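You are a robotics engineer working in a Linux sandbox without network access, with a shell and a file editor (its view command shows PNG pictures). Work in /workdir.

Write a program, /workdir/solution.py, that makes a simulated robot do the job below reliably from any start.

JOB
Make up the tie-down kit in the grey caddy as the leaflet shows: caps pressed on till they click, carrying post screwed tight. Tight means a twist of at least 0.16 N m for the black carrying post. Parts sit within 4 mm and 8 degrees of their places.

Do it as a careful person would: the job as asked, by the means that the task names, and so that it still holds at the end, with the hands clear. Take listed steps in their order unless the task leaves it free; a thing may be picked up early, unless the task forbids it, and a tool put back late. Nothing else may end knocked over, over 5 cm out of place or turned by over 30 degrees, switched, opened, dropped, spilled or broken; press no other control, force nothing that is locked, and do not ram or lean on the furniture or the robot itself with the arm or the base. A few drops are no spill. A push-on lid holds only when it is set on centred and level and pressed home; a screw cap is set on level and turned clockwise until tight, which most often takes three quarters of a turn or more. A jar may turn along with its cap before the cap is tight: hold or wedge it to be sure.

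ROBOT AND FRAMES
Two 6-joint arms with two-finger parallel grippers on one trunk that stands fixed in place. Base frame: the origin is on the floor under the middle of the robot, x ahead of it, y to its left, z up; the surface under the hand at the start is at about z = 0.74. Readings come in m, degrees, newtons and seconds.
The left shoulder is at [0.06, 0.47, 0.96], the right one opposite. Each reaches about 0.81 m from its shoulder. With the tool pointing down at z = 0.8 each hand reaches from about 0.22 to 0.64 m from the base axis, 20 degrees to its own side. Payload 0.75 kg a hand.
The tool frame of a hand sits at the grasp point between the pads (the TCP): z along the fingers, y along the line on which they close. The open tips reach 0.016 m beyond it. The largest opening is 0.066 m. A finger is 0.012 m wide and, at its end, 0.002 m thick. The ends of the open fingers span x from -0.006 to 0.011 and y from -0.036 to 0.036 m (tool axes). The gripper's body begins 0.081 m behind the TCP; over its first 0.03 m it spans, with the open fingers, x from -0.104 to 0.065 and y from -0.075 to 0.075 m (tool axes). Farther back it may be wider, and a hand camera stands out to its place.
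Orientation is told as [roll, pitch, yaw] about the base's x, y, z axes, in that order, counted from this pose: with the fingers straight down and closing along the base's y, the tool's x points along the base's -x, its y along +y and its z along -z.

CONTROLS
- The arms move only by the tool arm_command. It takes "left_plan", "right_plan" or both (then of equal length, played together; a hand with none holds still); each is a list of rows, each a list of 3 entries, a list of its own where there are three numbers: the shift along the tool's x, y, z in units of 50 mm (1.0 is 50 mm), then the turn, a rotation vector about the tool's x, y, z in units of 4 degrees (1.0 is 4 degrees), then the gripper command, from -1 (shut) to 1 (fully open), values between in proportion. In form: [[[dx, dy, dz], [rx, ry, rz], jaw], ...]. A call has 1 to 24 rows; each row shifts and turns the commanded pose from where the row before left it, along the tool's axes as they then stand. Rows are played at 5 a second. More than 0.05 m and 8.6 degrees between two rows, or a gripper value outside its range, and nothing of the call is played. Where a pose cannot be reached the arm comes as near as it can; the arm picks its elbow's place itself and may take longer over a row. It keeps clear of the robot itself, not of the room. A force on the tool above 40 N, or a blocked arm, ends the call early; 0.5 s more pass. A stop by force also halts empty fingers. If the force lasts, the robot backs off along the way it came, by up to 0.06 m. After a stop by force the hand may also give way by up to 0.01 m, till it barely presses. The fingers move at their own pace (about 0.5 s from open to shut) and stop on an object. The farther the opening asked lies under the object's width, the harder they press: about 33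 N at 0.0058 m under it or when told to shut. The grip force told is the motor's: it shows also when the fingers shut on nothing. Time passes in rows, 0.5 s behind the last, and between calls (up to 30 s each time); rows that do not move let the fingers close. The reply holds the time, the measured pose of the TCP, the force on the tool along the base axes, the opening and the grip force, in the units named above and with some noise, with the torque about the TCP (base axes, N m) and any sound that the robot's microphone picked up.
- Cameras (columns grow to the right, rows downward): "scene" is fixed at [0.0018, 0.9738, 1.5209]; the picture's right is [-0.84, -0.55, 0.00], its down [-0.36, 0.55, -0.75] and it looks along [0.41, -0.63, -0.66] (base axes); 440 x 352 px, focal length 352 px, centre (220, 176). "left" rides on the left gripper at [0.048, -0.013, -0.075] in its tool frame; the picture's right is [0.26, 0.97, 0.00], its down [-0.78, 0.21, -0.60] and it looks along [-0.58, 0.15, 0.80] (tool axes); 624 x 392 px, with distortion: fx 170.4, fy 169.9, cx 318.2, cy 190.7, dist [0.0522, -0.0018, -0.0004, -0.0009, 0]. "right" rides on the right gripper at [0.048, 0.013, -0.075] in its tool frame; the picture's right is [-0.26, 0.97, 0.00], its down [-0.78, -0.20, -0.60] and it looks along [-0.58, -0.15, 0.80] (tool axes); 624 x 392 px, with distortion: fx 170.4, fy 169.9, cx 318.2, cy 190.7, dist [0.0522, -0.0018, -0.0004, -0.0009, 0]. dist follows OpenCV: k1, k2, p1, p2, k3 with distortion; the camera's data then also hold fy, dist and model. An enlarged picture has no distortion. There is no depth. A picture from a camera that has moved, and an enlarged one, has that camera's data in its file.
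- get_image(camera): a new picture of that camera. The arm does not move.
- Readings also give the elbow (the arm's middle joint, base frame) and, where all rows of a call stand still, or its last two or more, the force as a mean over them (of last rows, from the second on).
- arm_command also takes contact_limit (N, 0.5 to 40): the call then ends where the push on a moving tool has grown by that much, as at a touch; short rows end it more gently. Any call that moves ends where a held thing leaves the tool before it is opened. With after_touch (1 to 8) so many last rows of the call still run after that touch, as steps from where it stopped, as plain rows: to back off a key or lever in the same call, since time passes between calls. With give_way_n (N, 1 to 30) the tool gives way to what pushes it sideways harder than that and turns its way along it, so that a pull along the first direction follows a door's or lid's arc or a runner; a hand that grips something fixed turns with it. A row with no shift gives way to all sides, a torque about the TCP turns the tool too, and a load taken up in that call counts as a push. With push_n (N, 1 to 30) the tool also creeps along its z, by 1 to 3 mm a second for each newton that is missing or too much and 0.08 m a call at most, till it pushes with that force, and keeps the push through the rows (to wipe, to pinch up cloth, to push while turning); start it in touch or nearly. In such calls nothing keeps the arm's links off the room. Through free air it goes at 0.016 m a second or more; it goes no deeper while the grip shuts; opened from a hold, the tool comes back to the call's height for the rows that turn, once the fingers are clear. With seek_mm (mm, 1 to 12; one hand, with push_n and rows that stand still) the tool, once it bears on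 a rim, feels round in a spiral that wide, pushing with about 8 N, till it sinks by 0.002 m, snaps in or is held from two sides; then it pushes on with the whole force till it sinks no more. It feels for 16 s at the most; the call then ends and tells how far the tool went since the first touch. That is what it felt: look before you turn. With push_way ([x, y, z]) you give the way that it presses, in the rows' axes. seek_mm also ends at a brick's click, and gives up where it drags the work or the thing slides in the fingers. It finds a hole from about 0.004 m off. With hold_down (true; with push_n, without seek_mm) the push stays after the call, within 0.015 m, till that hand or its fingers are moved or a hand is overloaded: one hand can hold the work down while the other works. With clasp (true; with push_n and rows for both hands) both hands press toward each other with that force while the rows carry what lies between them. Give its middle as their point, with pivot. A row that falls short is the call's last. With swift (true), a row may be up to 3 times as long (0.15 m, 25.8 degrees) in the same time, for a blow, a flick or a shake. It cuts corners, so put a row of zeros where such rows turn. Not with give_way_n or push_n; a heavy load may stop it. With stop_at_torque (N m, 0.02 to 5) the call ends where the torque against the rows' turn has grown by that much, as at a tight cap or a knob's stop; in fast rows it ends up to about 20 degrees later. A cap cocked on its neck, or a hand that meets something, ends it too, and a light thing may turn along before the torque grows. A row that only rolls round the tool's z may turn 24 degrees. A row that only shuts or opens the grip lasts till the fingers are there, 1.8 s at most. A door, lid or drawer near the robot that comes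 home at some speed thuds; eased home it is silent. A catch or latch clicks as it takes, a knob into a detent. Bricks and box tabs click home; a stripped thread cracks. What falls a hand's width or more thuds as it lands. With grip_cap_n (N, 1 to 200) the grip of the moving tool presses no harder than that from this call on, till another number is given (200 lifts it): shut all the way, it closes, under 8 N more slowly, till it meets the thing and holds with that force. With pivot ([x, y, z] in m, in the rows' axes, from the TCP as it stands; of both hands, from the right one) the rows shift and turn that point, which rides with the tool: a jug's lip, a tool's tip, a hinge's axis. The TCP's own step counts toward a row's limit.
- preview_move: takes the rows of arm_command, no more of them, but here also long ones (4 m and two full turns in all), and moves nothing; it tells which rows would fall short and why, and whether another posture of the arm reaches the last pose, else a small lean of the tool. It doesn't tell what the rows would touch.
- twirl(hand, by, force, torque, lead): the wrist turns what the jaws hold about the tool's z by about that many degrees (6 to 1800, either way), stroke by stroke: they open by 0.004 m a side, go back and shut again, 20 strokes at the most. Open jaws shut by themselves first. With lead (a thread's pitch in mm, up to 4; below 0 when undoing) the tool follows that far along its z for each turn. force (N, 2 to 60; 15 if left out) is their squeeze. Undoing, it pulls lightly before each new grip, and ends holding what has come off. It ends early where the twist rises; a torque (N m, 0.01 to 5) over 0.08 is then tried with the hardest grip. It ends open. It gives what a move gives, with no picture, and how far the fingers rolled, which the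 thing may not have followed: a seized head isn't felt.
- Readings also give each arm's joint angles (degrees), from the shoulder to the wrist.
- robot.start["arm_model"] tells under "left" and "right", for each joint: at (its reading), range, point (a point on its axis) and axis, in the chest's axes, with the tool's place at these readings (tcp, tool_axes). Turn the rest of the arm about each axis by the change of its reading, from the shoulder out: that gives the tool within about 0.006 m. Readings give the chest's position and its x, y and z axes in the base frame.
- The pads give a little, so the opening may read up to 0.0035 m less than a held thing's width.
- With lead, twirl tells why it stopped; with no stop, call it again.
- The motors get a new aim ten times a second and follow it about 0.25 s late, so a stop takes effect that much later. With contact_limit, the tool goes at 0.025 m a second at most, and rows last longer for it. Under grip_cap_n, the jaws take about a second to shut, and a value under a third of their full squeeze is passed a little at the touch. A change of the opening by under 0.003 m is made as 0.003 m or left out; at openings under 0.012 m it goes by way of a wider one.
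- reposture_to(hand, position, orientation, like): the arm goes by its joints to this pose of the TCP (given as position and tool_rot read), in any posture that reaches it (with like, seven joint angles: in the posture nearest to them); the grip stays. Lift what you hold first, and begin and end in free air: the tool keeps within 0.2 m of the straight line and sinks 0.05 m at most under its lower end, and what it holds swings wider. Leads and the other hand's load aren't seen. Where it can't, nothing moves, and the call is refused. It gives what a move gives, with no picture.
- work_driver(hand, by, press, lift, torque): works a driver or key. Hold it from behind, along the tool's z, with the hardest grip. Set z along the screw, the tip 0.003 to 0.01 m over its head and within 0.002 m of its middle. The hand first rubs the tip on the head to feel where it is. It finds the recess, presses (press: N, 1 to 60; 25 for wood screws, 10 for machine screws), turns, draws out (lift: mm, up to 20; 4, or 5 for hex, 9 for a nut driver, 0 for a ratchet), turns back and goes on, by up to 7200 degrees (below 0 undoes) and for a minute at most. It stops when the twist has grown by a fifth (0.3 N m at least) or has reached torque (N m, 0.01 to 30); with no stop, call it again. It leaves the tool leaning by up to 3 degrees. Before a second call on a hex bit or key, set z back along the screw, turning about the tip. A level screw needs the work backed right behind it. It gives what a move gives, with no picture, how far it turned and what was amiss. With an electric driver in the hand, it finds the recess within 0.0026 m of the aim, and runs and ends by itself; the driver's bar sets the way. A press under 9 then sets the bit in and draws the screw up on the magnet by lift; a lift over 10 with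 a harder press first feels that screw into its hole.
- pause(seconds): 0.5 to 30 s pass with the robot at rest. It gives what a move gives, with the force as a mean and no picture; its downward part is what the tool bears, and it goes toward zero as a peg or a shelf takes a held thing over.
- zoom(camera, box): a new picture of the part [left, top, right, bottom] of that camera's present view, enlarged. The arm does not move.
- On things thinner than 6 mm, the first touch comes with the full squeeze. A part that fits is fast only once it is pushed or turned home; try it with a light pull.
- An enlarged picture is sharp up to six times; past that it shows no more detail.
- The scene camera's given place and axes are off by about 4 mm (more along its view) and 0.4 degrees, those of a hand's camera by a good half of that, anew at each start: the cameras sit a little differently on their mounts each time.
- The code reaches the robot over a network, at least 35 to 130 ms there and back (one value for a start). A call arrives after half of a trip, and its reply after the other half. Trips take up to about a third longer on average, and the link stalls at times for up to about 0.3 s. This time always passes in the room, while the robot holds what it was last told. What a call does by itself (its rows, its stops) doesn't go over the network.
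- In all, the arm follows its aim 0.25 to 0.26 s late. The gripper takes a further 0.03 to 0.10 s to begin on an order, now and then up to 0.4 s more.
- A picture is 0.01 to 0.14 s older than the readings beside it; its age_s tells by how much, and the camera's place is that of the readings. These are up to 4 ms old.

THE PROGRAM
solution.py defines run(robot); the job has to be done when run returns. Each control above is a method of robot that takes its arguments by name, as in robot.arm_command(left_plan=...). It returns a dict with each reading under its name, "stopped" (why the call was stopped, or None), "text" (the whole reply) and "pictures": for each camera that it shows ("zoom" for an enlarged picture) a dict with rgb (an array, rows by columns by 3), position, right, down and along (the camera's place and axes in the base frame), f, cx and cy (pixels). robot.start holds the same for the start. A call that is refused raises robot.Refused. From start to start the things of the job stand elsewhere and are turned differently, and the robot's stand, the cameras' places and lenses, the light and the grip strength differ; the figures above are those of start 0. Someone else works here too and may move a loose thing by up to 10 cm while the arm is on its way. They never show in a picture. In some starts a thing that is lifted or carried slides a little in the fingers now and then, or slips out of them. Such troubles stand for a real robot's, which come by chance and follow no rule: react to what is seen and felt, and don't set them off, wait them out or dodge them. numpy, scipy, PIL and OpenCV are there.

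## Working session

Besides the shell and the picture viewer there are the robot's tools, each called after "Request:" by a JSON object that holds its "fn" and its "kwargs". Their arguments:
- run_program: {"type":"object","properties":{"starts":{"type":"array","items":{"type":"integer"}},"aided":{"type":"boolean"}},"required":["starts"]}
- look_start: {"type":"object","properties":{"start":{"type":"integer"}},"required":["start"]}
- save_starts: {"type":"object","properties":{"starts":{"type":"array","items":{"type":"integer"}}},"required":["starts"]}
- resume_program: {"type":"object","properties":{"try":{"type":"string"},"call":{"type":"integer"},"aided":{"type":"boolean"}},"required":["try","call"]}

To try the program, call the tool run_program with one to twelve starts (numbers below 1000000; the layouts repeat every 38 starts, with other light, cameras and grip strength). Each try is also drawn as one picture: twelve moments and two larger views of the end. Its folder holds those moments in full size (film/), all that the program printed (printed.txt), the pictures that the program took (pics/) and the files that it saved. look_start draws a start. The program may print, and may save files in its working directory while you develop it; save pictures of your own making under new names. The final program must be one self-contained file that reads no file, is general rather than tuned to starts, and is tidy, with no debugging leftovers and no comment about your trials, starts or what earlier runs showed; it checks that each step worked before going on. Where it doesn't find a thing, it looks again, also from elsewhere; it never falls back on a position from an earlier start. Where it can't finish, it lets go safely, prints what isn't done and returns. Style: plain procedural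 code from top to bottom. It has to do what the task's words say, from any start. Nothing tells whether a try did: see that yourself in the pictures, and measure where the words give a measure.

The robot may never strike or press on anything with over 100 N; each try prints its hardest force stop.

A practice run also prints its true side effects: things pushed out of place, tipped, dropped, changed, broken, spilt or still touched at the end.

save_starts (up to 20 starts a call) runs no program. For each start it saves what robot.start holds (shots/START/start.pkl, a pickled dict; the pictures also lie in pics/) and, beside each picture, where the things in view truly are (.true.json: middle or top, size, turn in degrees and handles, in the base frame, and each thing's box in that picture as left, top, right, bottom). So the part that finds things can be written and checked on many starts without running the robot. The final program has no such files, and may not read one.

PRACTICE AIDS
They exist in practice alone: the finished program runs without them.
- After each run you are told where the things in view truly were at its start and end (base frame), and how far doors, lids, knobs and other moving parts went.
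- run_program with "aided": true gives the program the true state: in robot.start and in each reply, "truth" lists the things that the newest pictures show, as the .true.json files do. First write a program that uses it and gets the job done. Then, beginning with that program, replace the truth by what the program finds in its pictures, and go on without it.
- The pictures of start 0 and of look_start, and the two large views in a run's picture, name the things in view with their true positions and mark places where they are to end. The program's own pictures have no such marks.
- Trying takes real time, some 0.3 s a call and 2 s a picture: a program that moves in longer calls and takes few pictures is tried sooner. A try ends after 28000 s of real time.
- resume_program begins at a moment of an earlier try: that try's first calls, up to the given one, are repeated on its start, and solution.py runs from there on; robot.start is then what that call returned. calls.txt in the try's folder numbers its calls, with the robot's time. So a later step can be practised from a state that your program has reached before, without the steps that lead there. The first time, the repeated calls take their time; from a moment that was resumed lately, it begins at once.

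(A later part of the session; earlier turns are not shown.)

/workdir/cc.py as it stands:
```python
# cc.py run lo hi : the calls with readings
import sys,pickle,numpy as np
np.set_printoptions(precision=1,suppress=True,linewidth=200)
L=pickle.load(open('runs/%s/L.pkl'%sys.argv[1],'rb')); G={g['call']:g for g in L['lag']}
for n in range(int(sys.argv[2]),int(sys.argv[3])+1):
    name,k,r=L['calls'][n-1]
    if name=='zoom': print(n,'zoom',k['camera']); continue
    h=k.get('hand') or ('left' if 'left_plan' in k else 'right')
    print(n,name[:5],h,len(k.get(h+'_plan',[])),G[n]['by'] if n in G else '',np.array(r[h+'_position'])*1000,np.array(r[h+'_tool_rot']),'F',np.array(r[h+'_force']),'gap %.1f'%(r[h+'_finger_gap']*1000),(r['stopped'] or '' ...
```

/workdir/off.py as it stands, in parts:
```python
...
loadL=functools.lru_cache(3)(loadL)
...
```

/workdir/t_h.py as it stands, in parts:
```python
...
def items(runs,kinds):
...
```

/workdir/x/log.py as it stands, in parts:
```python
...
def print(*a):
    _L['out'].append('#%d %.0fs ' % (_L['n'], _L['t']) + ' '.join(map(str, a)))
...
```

```bash
cd /workdir && cut -c1-330 runs/029_start103/out.txt; n=$(grep -m1 "w0" runs/029_start103/out.txt | sed 's/#\([0-9]*\).*/\1/'); python3 cc.py 029_start103 $((n+1)) $((n+24)) | cut -c1-150; (ulimit -v 3000000; timeout 570 python3 - <<'EOF'
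exec(open('off.py').read())
L=loadL('029_start103'); print([(c,P['hand'][0],P['by'][-1][:6]) for c,P in L['pics'].items() if P['zoom']!=2.2])
EOF
)
```

```text
#2 282s    ! get_image {'taken': ''} 
#3 282s    ! get_image {'taken': ''} 
#132 433s survey [412.5  97.6 -88.8] blue(317,593|0.77) blue(496,360|0.75) buckle(215,-88|0.79) buckle(554,-390|0.71) buckle(175,82|0.62) cap(417,546|0.86) cap(627,416|0.86) guard(432,468|0.77) guard(220,601|0.76) guard(265,372|0.74) guard(366,437|0.72) hook(434,-257|0.90) hook(527,-181|0.83) hook(428,-138|0.78) hook(532,-292|0.
#132 433s    left [-0.7  0.7 -0.7 -0.1 -0.1 -0.1  0.1 -0.1  4.  -1.6  0.6  0.5  0.3 -0.1  0.1] [ 0.7 -2.3  0.9]
#132 433s    right [ 0.7 -0.7  0.  -0.6  0.3 -0.6  1.5  1.   2.3 -0.4 -0.   1.   0.1 -0.2  0.1] [-2.5  1.3  1.6]
#132 433s   plan buckle [174.7  81.7 747. ]  cost 10.0 left w0 tilt 28 stop [229.   81.7]
#138 475s   plan buckle [174.8  80.9 747. ]  cost 9.9 left w0 tilt 28 stop [229.   80.9]
#144 486s   plan buckle [229.   80.9 747. ]  cost 4.0 left w34 tilt 28 stop None
#148 492s   plan buckle [226.2  77.7 747. ]  cost 0.8 left w34 tilt 20 stop None
#163 510s buckle: 0.5 mm aside, 1.0 mm above, 0.7 degrees off its seat
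#167 514s    let go: found 0.96 0.7 mm aside, -0.8 mm above, 0.5 degrees
133 arm_c right 20 park [ 310.2 -450.2 1028.7] [-1.4 -0.3  8.3] F [ 1.3  0.2 -3.5] gap 66.1  [-0.1  0.4 -0.2  0.   0.  -0.2]
134 repos right 0  [ 309.8 -450.2 1030.7] [-1.4 -0.7  8.3] F [ 2.6  1.1 -0.4] gap 66.1  
135 arm_c left 21 take [211.7  72.8 813.3] [ 2.7 28.3  4.8] F [ 0.6 -1.6  1.5] gap 66.1  [ 0.1  0.4 -0.2 -0.  -0.   0.3]
136 repos left 0  [211.4  73.  812.9] [ 2.7 28.3  4.8] F [ 1.4 -1.7  1.5] gap 66.1  
137 arm_c left 1 take [211.3  73.4 812.7] [ 2.7 28.3  4.9] F [ 2.  -1.8  1.3] gap 66.1  [ 0.  -0.1  0.2 -0.  -0.1 -0. ]
138 zoom left
139 arm_c left 3 drag [200.2  76.5 784.8] [ 2.6 27.8  5. ] F [ 1.8 -1.6  1.4] gap 0.0  [ 0.1 -0.1 -0.1  0.3 -0.2 -0.2]
140 arm_c left 3 align [198.9  77.  777.7] [ 2.6 27.9  4.9] F [ 1.3 -0.5  1.7] gap 0.0  [-0.  -0.1  0.1  0.2 -0.3 -0. ]
141 arm_c left 4 lower [198.   77.1 767.8] [ 2.8 28.3  4.9] F [-3.   4.5  1.7] gap 0.0  [ 0.   0.  -0.   0.   0.1  0. ]
142 arm_c left 16 drag [250.3  74.3 765.8] [ 2.2 28.5  4.5] F [-5.   4.3  7. ] gap 0.0  [-0.2  0.3 -0.1 -0.5 -0.4  0.4]
143 repos left 0  [250.4  74.2 765.9] [ 2.2 28.6  4.5] F [0.4 0.9 8.6] gap 0.0  
144 arm_c left 4 drag [249.7  75.  785.9] [ 2.2 28.7  4.3] F [ 3.8 -5.1 -3.4] gap 0.0  [-0.  -0.1  0.2 -0.   0.   0.2]
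145 arm_c left 12 take [236.   73.6 802.6] [  2.5  28.2 -42. ] F [-3.7  7.   0.9] gap 66.1  [ 0.   0.   0.2 -0.  -0.4 -0.2]
146 repos left 0  [236.1  73.5 802.6] [  2.5  28.2 -42. ] F [-4.2  6.5  1.1] gap 66.1  
147 arm_c left 1 take [236.2  73.3 802.7] [  2.5  28.2 -42. ] F [-3.2  5.9  0.8] gap 66.1  [-0.   0.  -0.1 -0.   0.1 -0. ]
148 zoom left
149 arm_c left 3 grip [237.3  65.7 779.1] [  1.8  20.7 -39.4] F [ 3.  -6.7 -2.5] gap 47.0  [-0.1  0.5 -0.4 -0.1  0.3  0.1]
150 arm_c left 3 align [239.2  67.5 772.4] [  1.8  20.5 -39. ] F [-0.2 -1.2  1.7] gap 47.0  [ 0.2 -0.   0.1 -0.1  0.1 -0. ]
151 arm_c left 2 align [239.1  65.2 772.5] [  1.8  20.2 -39. ] F [-3.1  6.3  0.6] gap 47.0  [ 0.1  0.  -0.3 -0.   0.1 -0.2]
152 arm_c left 2 align [238.3  65.4 771. ] [  1.8  20.2 -39.2] F [ 1.1 -2.6  2.1] gap 47.0  [-0.   0.1 -0.2  0.  -0.1 -0.1]
153 arm_c left 5 lower [236.8  66.5 756.2] [  1.7  20.4 -39.3] F [-0.8  1.3  1.2] gap 47.0  [-0.1  0.1  0.2 -0.1 -0.3  0. ]
154 arm_c left 3 grip [236.8  66.8 755.7] [  1.7  20.5 -39.3] F [ 0.7 -0.7  5.8] gap 33.1  [ 0.   0.1 -0.  -0.   0.   0. ]
155 arm_c left 4 take [236.9  65.3 773.9] [  1.6  20.1 -39.4] F [-0.1 -0.7 -3.8] gap 33.1  [-0.2 -0.2  0.2 -0.1 -0.3 -0. ]
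156 arm_c left 14 insert [365.6 124.  792.8] [ 1.9 20.4  5.6] F [-4.7  4.4  0.1] gap 33.1  [ 0.1 -0.1  0.4  0.1 -0.3  0.3]
[(11, 'r', 'look_r'), (15, 'r', 'look_r'), (19, 'r', 'look_r'), (23, 'r', 'look_r'), (27, 'r', 'look_r'), (31, 'r', 'look_r'), (35, 'r', 'look_r'), (40, 'r', 'look_r'), (44, 'r', 'look_r'), (50, 'l', 'look_r'), (54, 'l', 'look_r'), (58, 'l', 'look_r'), (62, 'l', 'look_r'), (66, 'l', 'look_r'), (70, 'l', 'look_r'), (74, 'l', 'look_r'), (78, 'l', 'look_r'), (82, 'l', 'look_r'), (87, 'l', 'look_r'), (91, 'l', 'look_r'), (97, 'l', 'calibr'), (101, 'l', 'calibr'), (105, 'l', 'calibr'), (109, 'l', 'calibr'), (115, 'r', 'calibr'), (119, 'r', 'calibr'), (124, 'r', 'calibr'), (128, 'r', 'calibr'), (132, 'r', 'calibr'), (138, 'l', 'inspec'), (148, 'l', 'inspec'), (159, 'l', 'look_a'), (163, 'l', 'look_a'), (167, 'l', 'on_sea')]
```

```bash
cd /workdir && wc -l src/*.py && ls runs | tail -15 && cat build.py && cat src/10_geom.py src/20_models.py
```

```text
    93 src/10_geom.py
   132 src/20_models.py
   165 src/30_vision.py
   199 src/40_arm.py
   544 src/50_see.py
   281 src/60_plan.py
   185 src/70_do.py
   156 src/75_take.py
   212 src/80_put.py
   135 src/90_run.py
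  2102 total
026_start91
026_start97
027_start4
027_start5
028_start103
028_start104
028_start105
028_start106
028_start107
028_start108
028_start109
028_start80
028_start93
028_start97
029_start103
#!/usr/bin/env python3
"""build.py [extra.py ...]: solution.py = src/*.py (+ extras for development)"""
import glob,sys
t='\n'.join(open(f).read().rstrip('\n')+'\n' for f in sorted(glob.glob('/workdir/src/*.py'))+sys.argv[1:])
open('/workdir/solution.py','w').write(t); compile(t,'solution.py','exec'); print(len(t.splitlines()),'lines')
"""Make up the tie-down kit in the grey caddy, in the order of the leaflet.

Lengths are metres and angles radians; a pose is a 4 x 4 matrix. The hand
cameras are matched against edge models of the caddy and of the parts. That
corrects the arms' readings, and it shows where a held part is over its seat.
"""
from contextlib import suppress
from functools import cache

import cv2
import numpy as np
from scipy.spatial.transform import Rotation

MM = 0.001
DEG = np.pi / 180
TABLE = 0.74
OPEN = 0.066
HANDS = ("left", "right")
SIDE = {"left": 1, "right": -1}
inv = np.linalg.inv
norm = np.linalg.norm


# ---------------------------------------------------------------- poses

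def shift(x, y, z):
    T = np.eye(4)
    T[:3, 3] = x, y, z
    return T


def spin(axis, angle):
    """A turn about the x (0), y (1) or z (2) axis; an array of angles gives an array of poses."""
    T = np.tile(np.eye(4), np.shape(angle) + (1, 1))
    i, j = (axis + 1) % 3, (axis + 2) % 3
    T[..., i, i] = T[..., j, j] = np.cos(angle)
    T[..., j, i] = np.sin(angle)
    T[..., i, j] = -np.sin(angle)
    return T


def flat(x, y, z, yaw):
    return shift(x, y, z) @ spin(2, yaw)


def raised(T, height):
    return shift(0, 0, height) @ T


def nudge(d):
    """The pose of a shift and a rotation vector."""
    T = shift(*d[:3])
    T[:3, :3] = cv2.Rodrigues(np.array(d[3:], float))[0]
    return T


def offset(A, B):
    """The shift and the rotation vector that lead from pose A to pose B, in A's axes."""
    D = inv(A) @ B
    return np.r_[D[:3, 3], Rotation.from_matrix(D[:3, :3]).as_rotvec()]


def adjoint(T):
    """Carries a small motion given in the frame T over into the frame that T is given in."""
    A = np.zeros((6, 6))
    A[:3, :3] = A[3:, 3:] = T[:3, :3]
    A[:3, 3:] = np.cross(T[:3, 3], T[:3, :3].T).T
    return A


def apply(T, points):
    return points @ T[:3, :3].T + T[:3, 3]


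def placed(poses, points):
    return points @ np.swapaxes(poses[..., :3, :3], -1, -2) + poses[..., None, :3, 3]


def apart(A, B):
    return norm(A[:2, 3] - B[:2, 3])


def wrap(angle):
    return (angle + np.pi) % (2 * np.pi) - np.pi


def spread(mm, degrees):
    """Six standard deviations, of a shift and of a turn."""
    return np.r_[np.ones(3) * mm * MM, np.ones(3) * degrees * DEG]


DOWN = spin(1, np.pi)

# ---------------------------------------------------------------- shapes (drawn in mm)

def ring(x, y, z, r, n=32, phase=0.0):
    a = np.arange(n) * 2 * np.pi / n + phase
    return np.stack([x + r * np.cos(a), y + r * np.sin(a), np.full(n, z)], 1) * MM


def rect(x, y, z, half_x, half_y):
    return np.array([[x + i * half_x, y + j * half_y, z] for i, j in ((-1, -1), (1, -1), (1, 1), (-1, 1))]) * MM


def prism(top, foot=0.0):
    return np.vstack([top, top * [1, 1, 0] + [0, 0, foot * MM]])


def lathe(profile, n=40, phase=0.0):
    return np.vstack([ring(0, 0, z, r, n, phase) for z, r in profile])


def marks(step, on_top=(), round_side=(), strokes=()):
    """Points on edges, their directions and the way they face; the pattern's own tone lies to their left.

    Loops are closed and face up or outward; a stroke is given by its two ends and the way it faces.
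    """
    strokes = [np.array(stroke) * MM for stroke in strokes]
    for n, loop in enumerate([*on_top, *round_side]):
        strokes += [(a, b, [0, 0, 1] if n < len(on_top) else (a + b) * [1, 1, 0]) for a, b in zip(loop, np.roll(loop, -1, 0))]
    found = []
    for a, b, facing in strokes:
        count = max(1, round(norm(b - a) / (step * MM)))
        found += [(a + (b - a) * (i + 0.5) / count, (b - a) / norm(b - a), facing / norm(facing)) for i in range(count)]
    return np.array(found).reshape(-1, 3, 3).transpose(1, 0, 2)


def hook_solids():
    """A wire that runs round the small eye, along the bar and round the big loop."""
    eye = np.linspace(343 * DEG, np.pi / 2 - BAR_ANGLE, 14)
    loop = np.linspace(-np.pi / 2 - BAR_ANGLE, 117 * DEG, 16)
    around = np.arange(12) * np.pi / 6
    cuts = []
    for x, r, angles, sign in ((-34, 10, eye, 1), (25.5, 18, loop, -1)):
        for a in angles:
            reach = r + sign * 3.9 * np.cos(around)
            cuts.append(np.stack([x + reach * np.cos(a), reach * np.sin(a), 4 + 3.9 * np.sin(around)], 1) * MM)
    return [np.vstack(pair) for pair in zip(cuts, cuts[1:])]


def guard_strokes():
    """A guard's side looks dark only from well in front. Then its foot is the outline, else its top."""
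    foot = np.array([(21, 21, 0), (-21, 21, 0), (-21, 17, 0), (17, 17, 0), (17, -21, 0), (21, -21, 0)])
    strokes = []
    for a, b in zip(foot, np.roll(foot, -1, 0)):
        outward = np.cross(b - a, [0, 0, 1]) / norm(b - a)
        strokes += [(a + [0, 0, 44.6], b + [0, 0, 44.6], [0, 0, 0.45] - outward), (a, b, outward - [0, 0, 0.06])]
    return strokes


def finger_solids(gap):
    """Both fingers in the tool frame: first the two tips, then their roots."""
    cuts = [(15.5, -1, 9, 0, 1.2), (-27, -15.8, 17.8, 4, 19.4), (-42, -22, 27, 5, 27), (-68, -17, 24, 5, 27)]
    return [np.array([(x, side * (gap / MM / 2 + y), z) for z, x0, x1, y0, y1 in piece
                      for x in (x0, x1) for y in (y0, y1)]) * MM
            for piece in (cuts[:2], cuts[1:]) for side in (-1, 1)]


BAR_ANGLE = np.arcsin(28 / 59.5)
FLOOR = 8
CORNERS = ((1, 1), (-1, 1), (-1, -1), (1, -1))
RIBS = (-78, -26, 26, 78)
POST_LENGTH = 102
RIM = 25.4
RIBS_AND_PEGS = ([rect(x, -47, 22, 10.6, 1.2) for x in RIBS]
                 + [ring(x - 33.9, 62, 28, 4.6, 12) for x in (-54, 54)]
                 + [ring(x + 25.5, 62, 27.4, 12.4, 24) for x in (-54, 54)])
CADDY_TOPS = (RIBS_AND_PEGS + [rect(136 * i, 76 * j, 22.5, 12.6, 12.6) for i, j in CORNERS]
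              + [ring(x, 0, 69.2, 3.7, 12) for x in (-95, 95)] + [ring(0, 0, 12, 17.8), ring(0, 0, 24.4, 3, 8)])
SPINDLES = [ring(x, 0, 59, 5.7, 12) for x in (-95, 95)]
CADDY_WALLS = [rect(158 * i, 0, RIM, 2, 100) for i in (-1, 1)] + [rect(0, 98 * j, RIM, 160, 2) for j in (-1, 1)]
GUARD_TOPS = rect(0, 18.7, 45, 20.5, 1.8), rect(18.7, 0, 45, 1.8, 20.5)
COIL = [lathe([(0, 26.6), (0.5, 27), (24.3, 27), (24.8, 26.6)])]
SOLIDS = {
    "caddy": [prism(top) for top in CADDY_TOPS + SPINDLES + CADDY_WALLS + [rect(0, 0, FLOOR, 160, 100)]],
    "fittings": [prism(top, FLOOR) for top in CADDY_TOPS + SPINDLES],
    "buckle": [prism(rect(0, 0, 14, 17, 23))],
    "buckle top": [prism(rect(x, 0, 13.9, 1.8, 22.8), 13) for x in (-15.1, 15.1)]
    + [prism(rect(0, 20.4, 6.5, 13.5, 2.1), 6), prism(rect(0, -4.9, 12.5, 13.5, 15.5), 7), prism(rect(0, -19, 3, 13.5, 2.5), 2.5)],
    "lever": [prism(rect(0, -4.9, 12.5, 12.3, 15.5), 5)],
    "hook": hook_solids(),
    "blue": COIL,
    "yellow": COIL,
    "cap": [lathe([(0, 15), (14.5, 15)])],
    "guard": [np.vstack([prism(rect(0, 19, 44.3, 21, 2)), GUARD_TOPS[0]]), np.vstack([prism(rect(19, 0, 44.3, 2, 21)), GUARD_TOPS[1]])],
    "guard top": [prism(top, 44.6) for top in GUARD_TOPS],
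    "post": [lathe([(0, 17.6), (5.2, 17.6)]), lathe([(5, 8.2), (75, 8)], 20), lathe([(75, 8), (81.5, 12.3)], 20),
             lathe([(81, 15), (83, 19.8), (98, 19.8), (POST_LENGTH, 15.8)], 8, np.pi / 8)],
}

POINTS = {kind: np.vstack(solids) for kind, solids in SOLIDS.items()}
MIDDLES = {kind: (points.min(0) + points.max(0)) / 2 for kind, points in POINTS.items()}

# What is matched against pictures: the outline of some solids, and marked edges.
PATTERNS = {kind: (solids, marks(1)) for kind, solids in SOLIDS.items()}
PATTERNS["caddy"] = [], marks(3.5, CADDY_TOPS + [rect(0, 0, RIM, 160.2, 100.2), rect(0, 0, RIM, 155.9, 95.9)[::-1]])
PATTERNS["buckle"] = [], marks(1.5, [rect(x, 0, 13.7, 1.7, 22.8) for x in (-15.1, 15.1)] + [rect(0, 20.4, 6.5, 12, 2.1)])
PATTERNS["lever"] = [], marks(0.7, strokes=[
    ((13, -19, 13.7), (13, 1, 13.7), (0, 0, 1)), ((-13, 1, 13.7), (-13, -19, 13.7), (0, 0, 1)),
    ((10, 10.4, 12.5), (-10, 10.4, 12.5), (0, -1, 0.4)), ((-10, -20.3, 5.5), (10, -20.3, 5.5), (0, -1, 0.3)),
    ((-10, -20, 12.5), (10, -20, 12.5), (0, 1, 0.2)), ((10, 10.4, 5.5), (-10, 10.4, 5.5), (0, 1, 0.1))])
PATTERNS["guard"] = [], marks(0.6, strokes=guard_strokes())
PATTERNS["finger"] = finger_solids(OPEN)[:2], marks(1)
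PATTERNS["blue"] = PATTERNS["yellow"] = COIL, marks(
    1.2, [ring(0, 0, 25, 9.1, 64)[::-1]], [ring(0, 0, 17.2, 27.2, 64)[::-1], ring(0, 0, 9.8, 27.2, 64)])
CADDY_POINTS = PATTERNS["caddy"][1][0]

# How each kind may lie on the table (the first is the way it goes in), and the turns that leave it the same.
LYING_POST = shift(-POST_LENGTH / 2 * MM, 0, 18 * MM) @ spin(1, np.pi / 2)
RESTS = {kind: [np.eye(4)] for kind in SOLIDS}
RESTS["post"].append(LYING_POST)
ROUND = ("blue", "yellow", "cap")
PLAIN = ("buckle", "guard", "post")
FLIPS = {kind: shift(0, 0, 2 * MIDDLES[kind][2]) @ spin(1, np.pi) for kind in ("buckle", "hook", "cap")}
TIPPING = {"buckle": 55, "hook": 65, "blue": 48, "yellow": 48, "cap": 45, "guard": 14, "post": 12}

# The leaflet's steps: each part and its place in the caddy's frame.
SEATS = ([("buckle", flat(x * MM, -62 * MM, FLOOR * MM, 0)) for x in RIBS]
         + [("hook", flat(x * MM, 62 * MM, (FLOOR + z) * MM, 0)) for z in (0, 8) for x in (-54, 54)]
         + [(kind, flat(x * MM, 0, (FLOOR + z) * MM, 0))
            for kind, z in (("blue", 0), ("yellow", 25), ("cap", 50)) for x in (-95, 95)]
         + [("guard", flat(132.7 * i * MM, 72.7 * j * MM, FLOOR * MM, n * np.pi / 2))
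            for n, (i, j) in enumerate(CORNERS)]
         + [("post", flat(0, 0, 14.5 * MM, 0))])
```

```bash
cd /workdir && cat src/30_vision.py src/40_arm.py
```

```text
# ---------------------------------------------------------------- fitting a shape to a picture

def pixels(pic, X):
    """Where points given in the camera's frame show in the picture."""
    return X[..., :2] / np.maximum(X[..., 2:], 0.002) * pic["f"] + [pic["cx"] - 0.5, pic["cy"] - 0.5]


def sample(image, u):
    """The image's values at an array of places."""
    places = u.reshape(-1, u.shape[-2], 2).astype(np.float32)
    values = cv2.remap(image, places[..., 0], places[..., 1], cv2.INTER_LINEAR, borderMode=cv2.BORDER_REPLICATE)
    return values.reshape(u.shape[:-1] + image.shape[2:])


def tone(pic, kind, rgb):
    """A number for each colour of a picture that is higher on a thing of this kind than around it, by about 1."""
    r, g, b = np.moveaxis(np.log(rgb + 12), -1, 0)
    if kind in ("caddy", "buckle"):
        return (r + g + b) * 2.0
    if kind in ("hook", "cap"):
        return (r - g) * 2.5
    if kind == "lever":
        return -np.minimum(g, np.log(0.9 * arms[pic["hand"]]["mat"][1] + 12)) * 2.0
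    if kind in ("guard top", "buckle top"):
        return (r - g) * 4.0
    if kind == "guard":
        return (r - g) * 12.0 - g * 3.0
    if kind == "blue":
        return (b - r) * 3.0
    if kind == "yellow":
        return (r - b) * 2.0
    return -g * 2.5


def blank(pic):
    return np.zeros(pic["rgb"].shape[:2], np.uint8)


def paint(pic, mask, solids, T):
    """Adds the shadow that solids at the pose T (camera frame) throw in the picture to a mask."""
    for solid in solids:
        X = apply(T, solid)
        if X[:, 2].max() > 0.01:
            hull = cv2.convexHull(np.clip(pixels(pic, X), -8000, 8000).astype(np.float32))
            cv2.fillConvexPoly(mask, np.round(hull * 8).astype(np.int32), 1, shift=3)
    return mask


def grown(mask, by):
    return cv2.dilate(mask, cv2.getStructuringElement(cv2.MORPH_ELLIPSE, (2 * by + 1, 2 * by + 1)))


def outline(pic, solids, T, step):
    """Points on the outline of the solids as the camera sees them, and their outward normals."""
    points, normals, hulls = [], [], []
    for solid in solids:
        X = apply(T, solid)
        u = pixels(pic, X)
        a = cv2.convexHull(u.astype(np.float32), returnPoints=False)[:, 0]
        b = np.roll(a, -1)
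        length = norm(u[b] - u[a], axis=1) + 1e-9
        n = (u[b] - u[a])[:, ::-1] * [1, -1] / length[:, None]
        hulls.append((n, (n * u[a]).sum(1)))
        run = np.r_[0, np.cumsum(length)]
        at = np.arange(step / 2, min(run[-1], 4000), step)
        e = np.searchsorted(run, at) - 1
        t = (at - run[e]) / length[e]
        t = t * X[a[e], 2] / (t * X[a[e], 2] + (1 - t) * X[b[e], 2])
        points.append(solid[a[e]] + (solid[b[e]] - solid[a[e]]) * t[:, None])
        normals.append(n[e])
    points, normals = np.vstack(points), np.vstack(normals)
    beside = pixels(pic, apply(T, points)) + 1.5 * normals
    free = np.all([(beside @ n.T - c).max(1) > 0 for n, c in hulls], 0)
    return points[free], normals[free]


def edges(pic, pattern, T, cover):
    """The edge points of a pattern that are in plain view: model points, pixels and normals."""
    solids, marked = pattern
    sight = inv(T)[:3, 3] - marked[0]
    points, ways, _ = marked[:, (sight * marked[2]).sum(1) > 0.2 * norm(sight, axis=1)]
    n = (pixels(pic, apply(T, points + ways * 1e-4)) - pixels(pic, apply(T, points)))[:, ::-1] * [-1, 1]
    n /= norm(n, axis=1)[:, None] + 1e-12
    if solids:
        points, n = map(np.vstack, zip((points, n), outline(pic, solids, T, 3.0)))
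    u = pixels(pic, apply(T, points))
    rows, columns = cover.shape
    ok = (u > 3).all(1) & (u < [columns - 4, rows - 4]).all(1) & (apply(T, points)[:, 2] > 0.02)
    ok[ok] = cover[tuple(np.round(u[ok, ::-1]).astype(int).T)] == 0
    return points[ok], u[ok], n[ok]


def edge_peaks(pic, kind, u, n, reach):
    """Along each normal, the offsets that were tried and how much each looks like this kind's edge."""
    s = np.arange(-reach - 2, reach + 2.01, 0.5)
    colour = sample(pic["smooth"], u[:, None] + n[:, None] * s[:, None])
    slope = norm(colour[:, 2:] - colour[:, :-2], axis=2)
    before, here, after = slope[:, 2:-4], slope[:, 3:-3], slope[:, 4:-2]
    level = tone(pic, kind, colour)
    contrast = np.clip(level[:, 1:-7] - level[:, 7:-1], 0, 1)
    peak = (here >= before) & (here > after) & (contrast > 0.2)
    between = 0.25 * (after - before) / np.maximum(2 * here - before - after, 1e-6)
    return s[4:-4] + np.clip(between, -0.25, 0.25), contrast * peak * np.minimum(here / 12, 1)


def fit(pic, kind, T, cover, sigma, reaches=(6, 4, 2.5, 2), frame=np.eye(4), pattern=None):
    """Refines a pose (camera frame) on the picture's edges.

    sigma says how far the pose may stray, along and about the axes of frame (model frame).
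    Returns the pose, the share of the visible edge that was found, and the information matrix.
    """
    start, bias = T, 0.0
    prior = np.zeros((7, 7))
    prior[:6, :6] = adjoint(inv(frame)) / sigma[:, None]
    prior[6, 6] = 1 / 0.3
    for reach in reaches:
        points, u, n = edges(pic, pattern or PATTERNS[kind], T, cover)
        if len(points) < 15:
            return T, 0.0, np.zeros((6, 6))
        s, strength = edge_peaks(pic, kind, u, n, reach)
        pull = 0.3 * min(1, np.sqrt(150 / len(points))) * 2 / max(reach, 2) / 0.3
        for width in reach * np.array([0.7, 0.5, 0.35, 0.3]):
            X = apply(T, points)
            miss = s - ((pixels(pic, X) - u) * n).sum(1)[:, None] - bias
            share = strength * np.exp(-0.5 * (miss / width) ** 2)
            weight = share.sum(1) / (share.sum(1) + 0.25) * strength.max(1)
            error = (share * miss).sum(1) / (share.sum(1) + 1e-9)
            g = np.c_[n, -(n * X[:, :2]).sum(1) / X[:, 2]] * (pic["f"] / X[:, 2:]) @ T[:3, :3]
            J = np.c_[g, np.cross(points, g), np.ones(len(g))]
            info = J.T @ (J * (weight * pull ** 2)[:, None])
            strayed = np.r_[offset(start, T), bias]
            d = np.linalg.solve(info + prior.T @ prior, J.T @ (error * weight) * pull ** 2 - prior.T @ prior @ strayed)
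            T, bias = T @ nudge(d[:6]), bias + d[6]
    found = np.minimum(1, 2 * (strength * (np.abs(miss) < 1)).max(1)).mean()
    return T, found, info[:6, :6]


def grid(step, *spans):
    """Shifts on a grid; each span is a direction with the least and the most way along it."""
    ways = np.meshgrid(*[np.arange(least, most + step / 2, step) for _, least, most in spans])
    return sum(way.reshape(-1, 1) * span[0] for way, span in zip(ways, spans))


def scan(pic, kind, poses, shifts, cover, blur):
    """Gives each pose the shift (camera frame) that lays its edges best on the picture's; returns them, the best first."""
    level = cv2.GaussianBlur(tone(pic, kind, pic["smooth"]), (0, 0), blur) * blur
    slopes = np.dstack(np.gradient(level)[::-1]) * (cover == 0)[..., None]
    slopes = cv2.copyMakeBorder(slopes.astype(np.float32), 1, 1, 1, 1, cv2.BORDER_CONSTANT)
    results = []
    for T in poses:
        points, _, n = edges(pic, PATTERNS[kind], T, blank(pic))
        some = slice(None, None, len(n) // 200 + 1)
        scores = np.zeros(1)
        if len(n):
            u = pixels(pic, apply(T, points[some]) + shifts[:, None])
            scores = np.clip(-(sample(slopes, u + 1) * n[some]).sum(2), -0.15, 0.22).sum(1) / (len(n[some]) + 10)
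        results.append((scores.max(), shift(*shifts[scores.argmax()]) @ T))
    return [T for _, T in sorted(results, key=lambda result: -result[0])]


def rays(pic, u):
    """The lines of sight through pixels, in the camera's frame."""
    xy = (u + 0.5 - [pic["cx"], pic["cy"]]) / pic["f"]
    return np.concatenate([xy, np.ones(xy.shape[:-1] + (1,))], -1)


# ---------------------------------------------------------------- the arms

UPPER_ARM, FOREARM, HAND = np.hypot(0.3, 0.05955), 0.3, 0.1997
CRANK = np.arctan2(0.05955, 0.3)
LIMITS = np.array([[-150, 150], [-60, 69.3], [26, 168], [-80, 80], [10, 123], [-172, 172]]) * DEG
LAG_GAIN = np.array([0.1, 0.3, 0.1, 0.1, 0.25, 0.1])

cell = {}
arms = {hand: {} for hand in HANDS}


class Trouble(Exception):
    """A step has failed; it may be tried again."""


def shoulder(hand):
    return np.array([0.06, 0.47 * SIDE[hand], 0.96])


def forward(hand, q):
    """The tool's pose, as the motors read it, for joint angles."""
    q = np.moveaxis(q, -1, 0)
    return (shift(*shoulder(hand)) @ spin(2, q[0]) @ spin(1, q[1] + CRANK) @ shift(0, 0, UPPER_ARM)
            @ spin(1, q[2] - CRANK) @ shift(0, 0, FOREARM) @ spin(2, q[3]) @ spin(1, q[4]) @ spin(2, q[5])
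            @ shift(0, 0, HAND))


def backward(hand, T):
    """The joint angles for one or many poses; out of reach, the elbow comes out straight."""
    x, y, z = np.moveaxis(T[..., :3, 3] - HAND * T[..., :3, 2] - shoulder(hand), -1, 0)
    waist, far, slope = np.arctan2(y, x), np.sqrt(x * x + y * y + z * z), np.arctan2(np.hypot(x, y), z)
    upper = slope - np.arccos(np.clip((UPPER_ARM ** 2 + far ** 2 - FOREARM ** 2) / (2 * UPPER_ARM * far), -1, 1))
    fore = slope + np.arccos(np.clip((FOREARM ** 2 + far ** 2 - UPPER_ARM ** 2) / (2 * FOREARM * far), -1, 1))
    M = spin(1, -fore) @ spin(2, -waist) @ T
    return np.stack([waist, upper - CRANK, fore - upper + CRANK, np.arctan2(M[..., 1, 2], M[..., 0, 2]),
                     np.arccos(np.clip(M[..., 2, 2], -1, 1)), np.arctan2(M[..., 2, 1], -M[..., 2, 0])], -1)


def true_tool(hand, q, errors=None):
    """Where the tool truly is. An arm's errors are a shift of its base, six joint offsets and a tool offset."""
    e = arms[hand]["errors"] if errors is None else errors
    return shift(*e[:3]) @ forward(hand, q + e[3:9]) @ nudge(e[9:])


def joints_for(hand, T):
    e = arms[hand]["errors"]
    return backward(hand, shift(*-e[:3]) @ T @ inv(nudge(e[9:]))) - e[3:9]


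def tool(hand):
    return true_tool(hand, arms[hand]["q"])


def leeway(q):
    """The angle by which the joints keep within their limits."""
    return np.minimum(q - LIMITS[:, 0], LIMITS[:, 1] - q).min(-1)


def within_limits(q):
    return np.clip(q, LIMITS[:, 0] - 0.6 * DEG, LIMITS[:, 1] + 0.6 * DEG)


def take_readings(reply):
    cell["heard"] += reply.get("heard", "")
    for hand in HANDS:
        if hand + "_position" in reply:
            T = shift(*reply[hand + "_position"])
            T[:3, :3] = Rotation.from_euler("xyz", reply[hand + "_tool_rot"], degrees=True).as_matrix()
            arms[hand].update(q=backward(hand, T @ DOWN), gap=reply[hand + "_finger_gap"],
                              borne=reply[hand + "_force"][2], twist=reply[hand + "_ft_torque"][2])
    return reply


def resync(hand, q=None):
    """Commands joint angles outright, by default those that the arm has, so that the command is known again."""
    q = arms[hand]["aim"] = arms[hand]["q"] if q is None else q
    T = forward(hand, q)
    like = np.insert(q * [-SIDE[hand], 1, 1, -SIDE[hand], 1, -SIDE[hand]], 2, 0) / DEG
    angles = Rotation.from_matrix((T @ DOWN)[:3, :3]).as_euler("xyz", degrees=True)
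    with suppress(cell["robot"].Refused):
        take_readings(cell["robot"].reposture_to(hand=hand, position=list(T[:3, 3]), orientation=list(angles), like=list(like)))


def command(hand, aims, **options):
    """Plays a list of commanded joint angles as rows. Returns why that was stopped, or None."""
    arm, rows = arms[hand], []
    jaw = float(np.clip(2 * arm["asked"] / OPEN - 1, -1, 1))
    for aim in aims:
        whole = offset(forward(hand, arm["aim"]), forward(hand, aim))
        pieces = int(max(norm(whole[:3]) / 0.048, norm(whole[3:]) / (8.3 * DEG))) + 1
        poses = forward(hand, np.linspace(arm["aim"], aim, pieces + 1))
        rows += [[list(step[:3] / 0.05), list(step[3:] / (4 * DEG)), jaw] for step in map(offset, poses, poses[1:])]
        arm["aim"] = aim
    for first in range(0, len(rows), 24):
        stopped = take_readings(cell["robot"].arm_command(**{hand + "_plan": rows[first:first + 24]}, **options))["stopped"]
        if stopped:
            resync(hand)
            return stopped
    return None


def lag(hand, q):
    """Reading minus command for joints that come to rest after a move backward (row 0) and forward (row 1)."""
    reach = norm(apply(forward(hand, q), np.array([0, 0, -0.1]))[:2] - shoulder(hand)[:2])
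    usual = [[0.15, 0.3 + 4.9 * reach, 0.75, 0.1, 0.25, 0.2], [-0.15, 1.55 * reach - 0.45, -0.1, -0.05, -0.2, -0.2]]
    return np.array(usual) * DEG + arms[hand]["lag"]


def follow(hand, path, gap=None, **options):
    """Leads the joints through a list of angles, with each command ahead by what friction and weight take off it.

    Only a stop that the options ask for may end it sooner without Trouble.
    """
    arm = arms[hand]
    arm["asked"] = arm["asked"] if gap is None else gap
    start = reached = arm["q"]
    aims, ways = [], np.zeros(6, int)
    for q in within_limits(np.array(path)):
        moving = np.abs(q - reached) > 0.06 * DEG
        ways = np.where(moving, q > reached, ways)
        reached = np.where(moving, q, reached)
        aims.append(np.where(reached != start, q - lag(hand, q)[ways, range(6)], arm["aim"]))
    stopped = command(hand, aims, **options)
    if stopped and (not options or "left the tool" in stopped):
        raise Trouble(f"the {hand} arm was {stopped}")
    if not options:
        surprise = arm["q"] - arm["aim"] - lag(hand, arm["q"])[ways, range(6)]
        arm["lag"][ways, range(6)] += LAG_GAIN * np.clip(surprise, -0.5 * DEG, 0.5 * DEG) * (reached != start)


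def eased(length):
    """Fractions of a way that takes this many rows at full speed, with a soft start and a soft end."""
    n = int(length * 1.3) + 2
    speed = np.minimum(1, np.minimum(np.arange(n) + 1, (n - np.arange(n) - 0.6) * 0.7) / 2)
    return np.cumsum(speed) / speed.sum()


def line(hand, A, B, step=0.03):
    """Joint angles along the straight way between two poses of the tool."""
    d = offset(A, B)
    fractions = eased(max(norm(d[:3]) / step, norm(d[3:]) / (7 * DEG)))
    return list(joints_for(hand, np.array([A @ nudge(d * t) for t in fractions])))


def sweep(hand, a, b):
    """Joint angles along the even way between two postures."""
    far = norm(forward(hand, a)[:3, 3] - forward(hand, b)[:3, 3])
    return [a + (b - a) * t for t in eased(max(far / 0.035, np.abs(b - a).max() / (7.5 * DEG)))]


def move(hand, goal, gap=None, step=0.03, **options):
    follow(hand, line(hand, tool(hand), goal, step), gap, **options)


def align(hand, goal, within):
    """Moves to a pose a little lower, and puts the tool right again while the readings show it too far aside."""
    move(hand, goal, step=0.008)
    for _ in range(2):
        if apart(tool(hand), goal) > within:
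            move(hand, raised(goal, min(0, tool(hand)[2, 3] - goal[2, 3]) - 0.5 * MM))


def lower(hand, goal):
    """Goes straight down to a pose, or till something bears the tool."""
    for stops in range(8):
        before = tool(hand)[2, 3] - goal[2, 3]
        move(hand, raised(goal, max(0, before - 0.02)), step=0.005, contact_limit=12)
        after = tool(hand)[2, 3] - goal[2, 3]
        if after < 1.5 * MM or stops and after > before - 2 * MM:
            break


def roll(hand, angle, pace):
    """Turns only the last joint, to this angle and by so much a row."""
    q = arms[hand]["q"]
    follow(hand, [np.r_[q[:5], a] for a in np.linspace(q[5], angle, int(abs(angle - q[5]) / pace) + 2)[1:]])


def wind(hand, rows, pace, **options):
    """Pushes lightly with the shut hand while it rolls clockwise by so much a row. Returns whether nothing stopped it."""
    plan = [[[0, 0, 0], [0, 0, pace / (4 * DEG)], -1]] * rows
    return not take_readings(cell["robot"].arm_command(**{hand + "_plan": plan}, push_n=8, **options))["stopped"]


def bear_down(hand, touch):
    """Presses down ever harder, till a snap is heard; each step also takes back what the joints have given sideways."""
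    arm = arms[hand]
    for _ in range(30):
        if "snap" in cell["heard"] or arm["borne"] > 36 or tool(hand)[2, 3] < touch[2, 3] - 10 * MM:
            return
        goal = raised(touch, tool(hand)[2, 3] - touch[2, 3] - 1.2 * MM)
        if command(hand, [arm["aim"] + 0.8 * (joints_for(hand, goal) - arm["q"])]):
            return


def stay(hand, rows=1, gap=None):
    """Lets the arm come to rest, or the fingers move."""
    follow(hand, [arms[hand]["q"]] * rows, gap)
```

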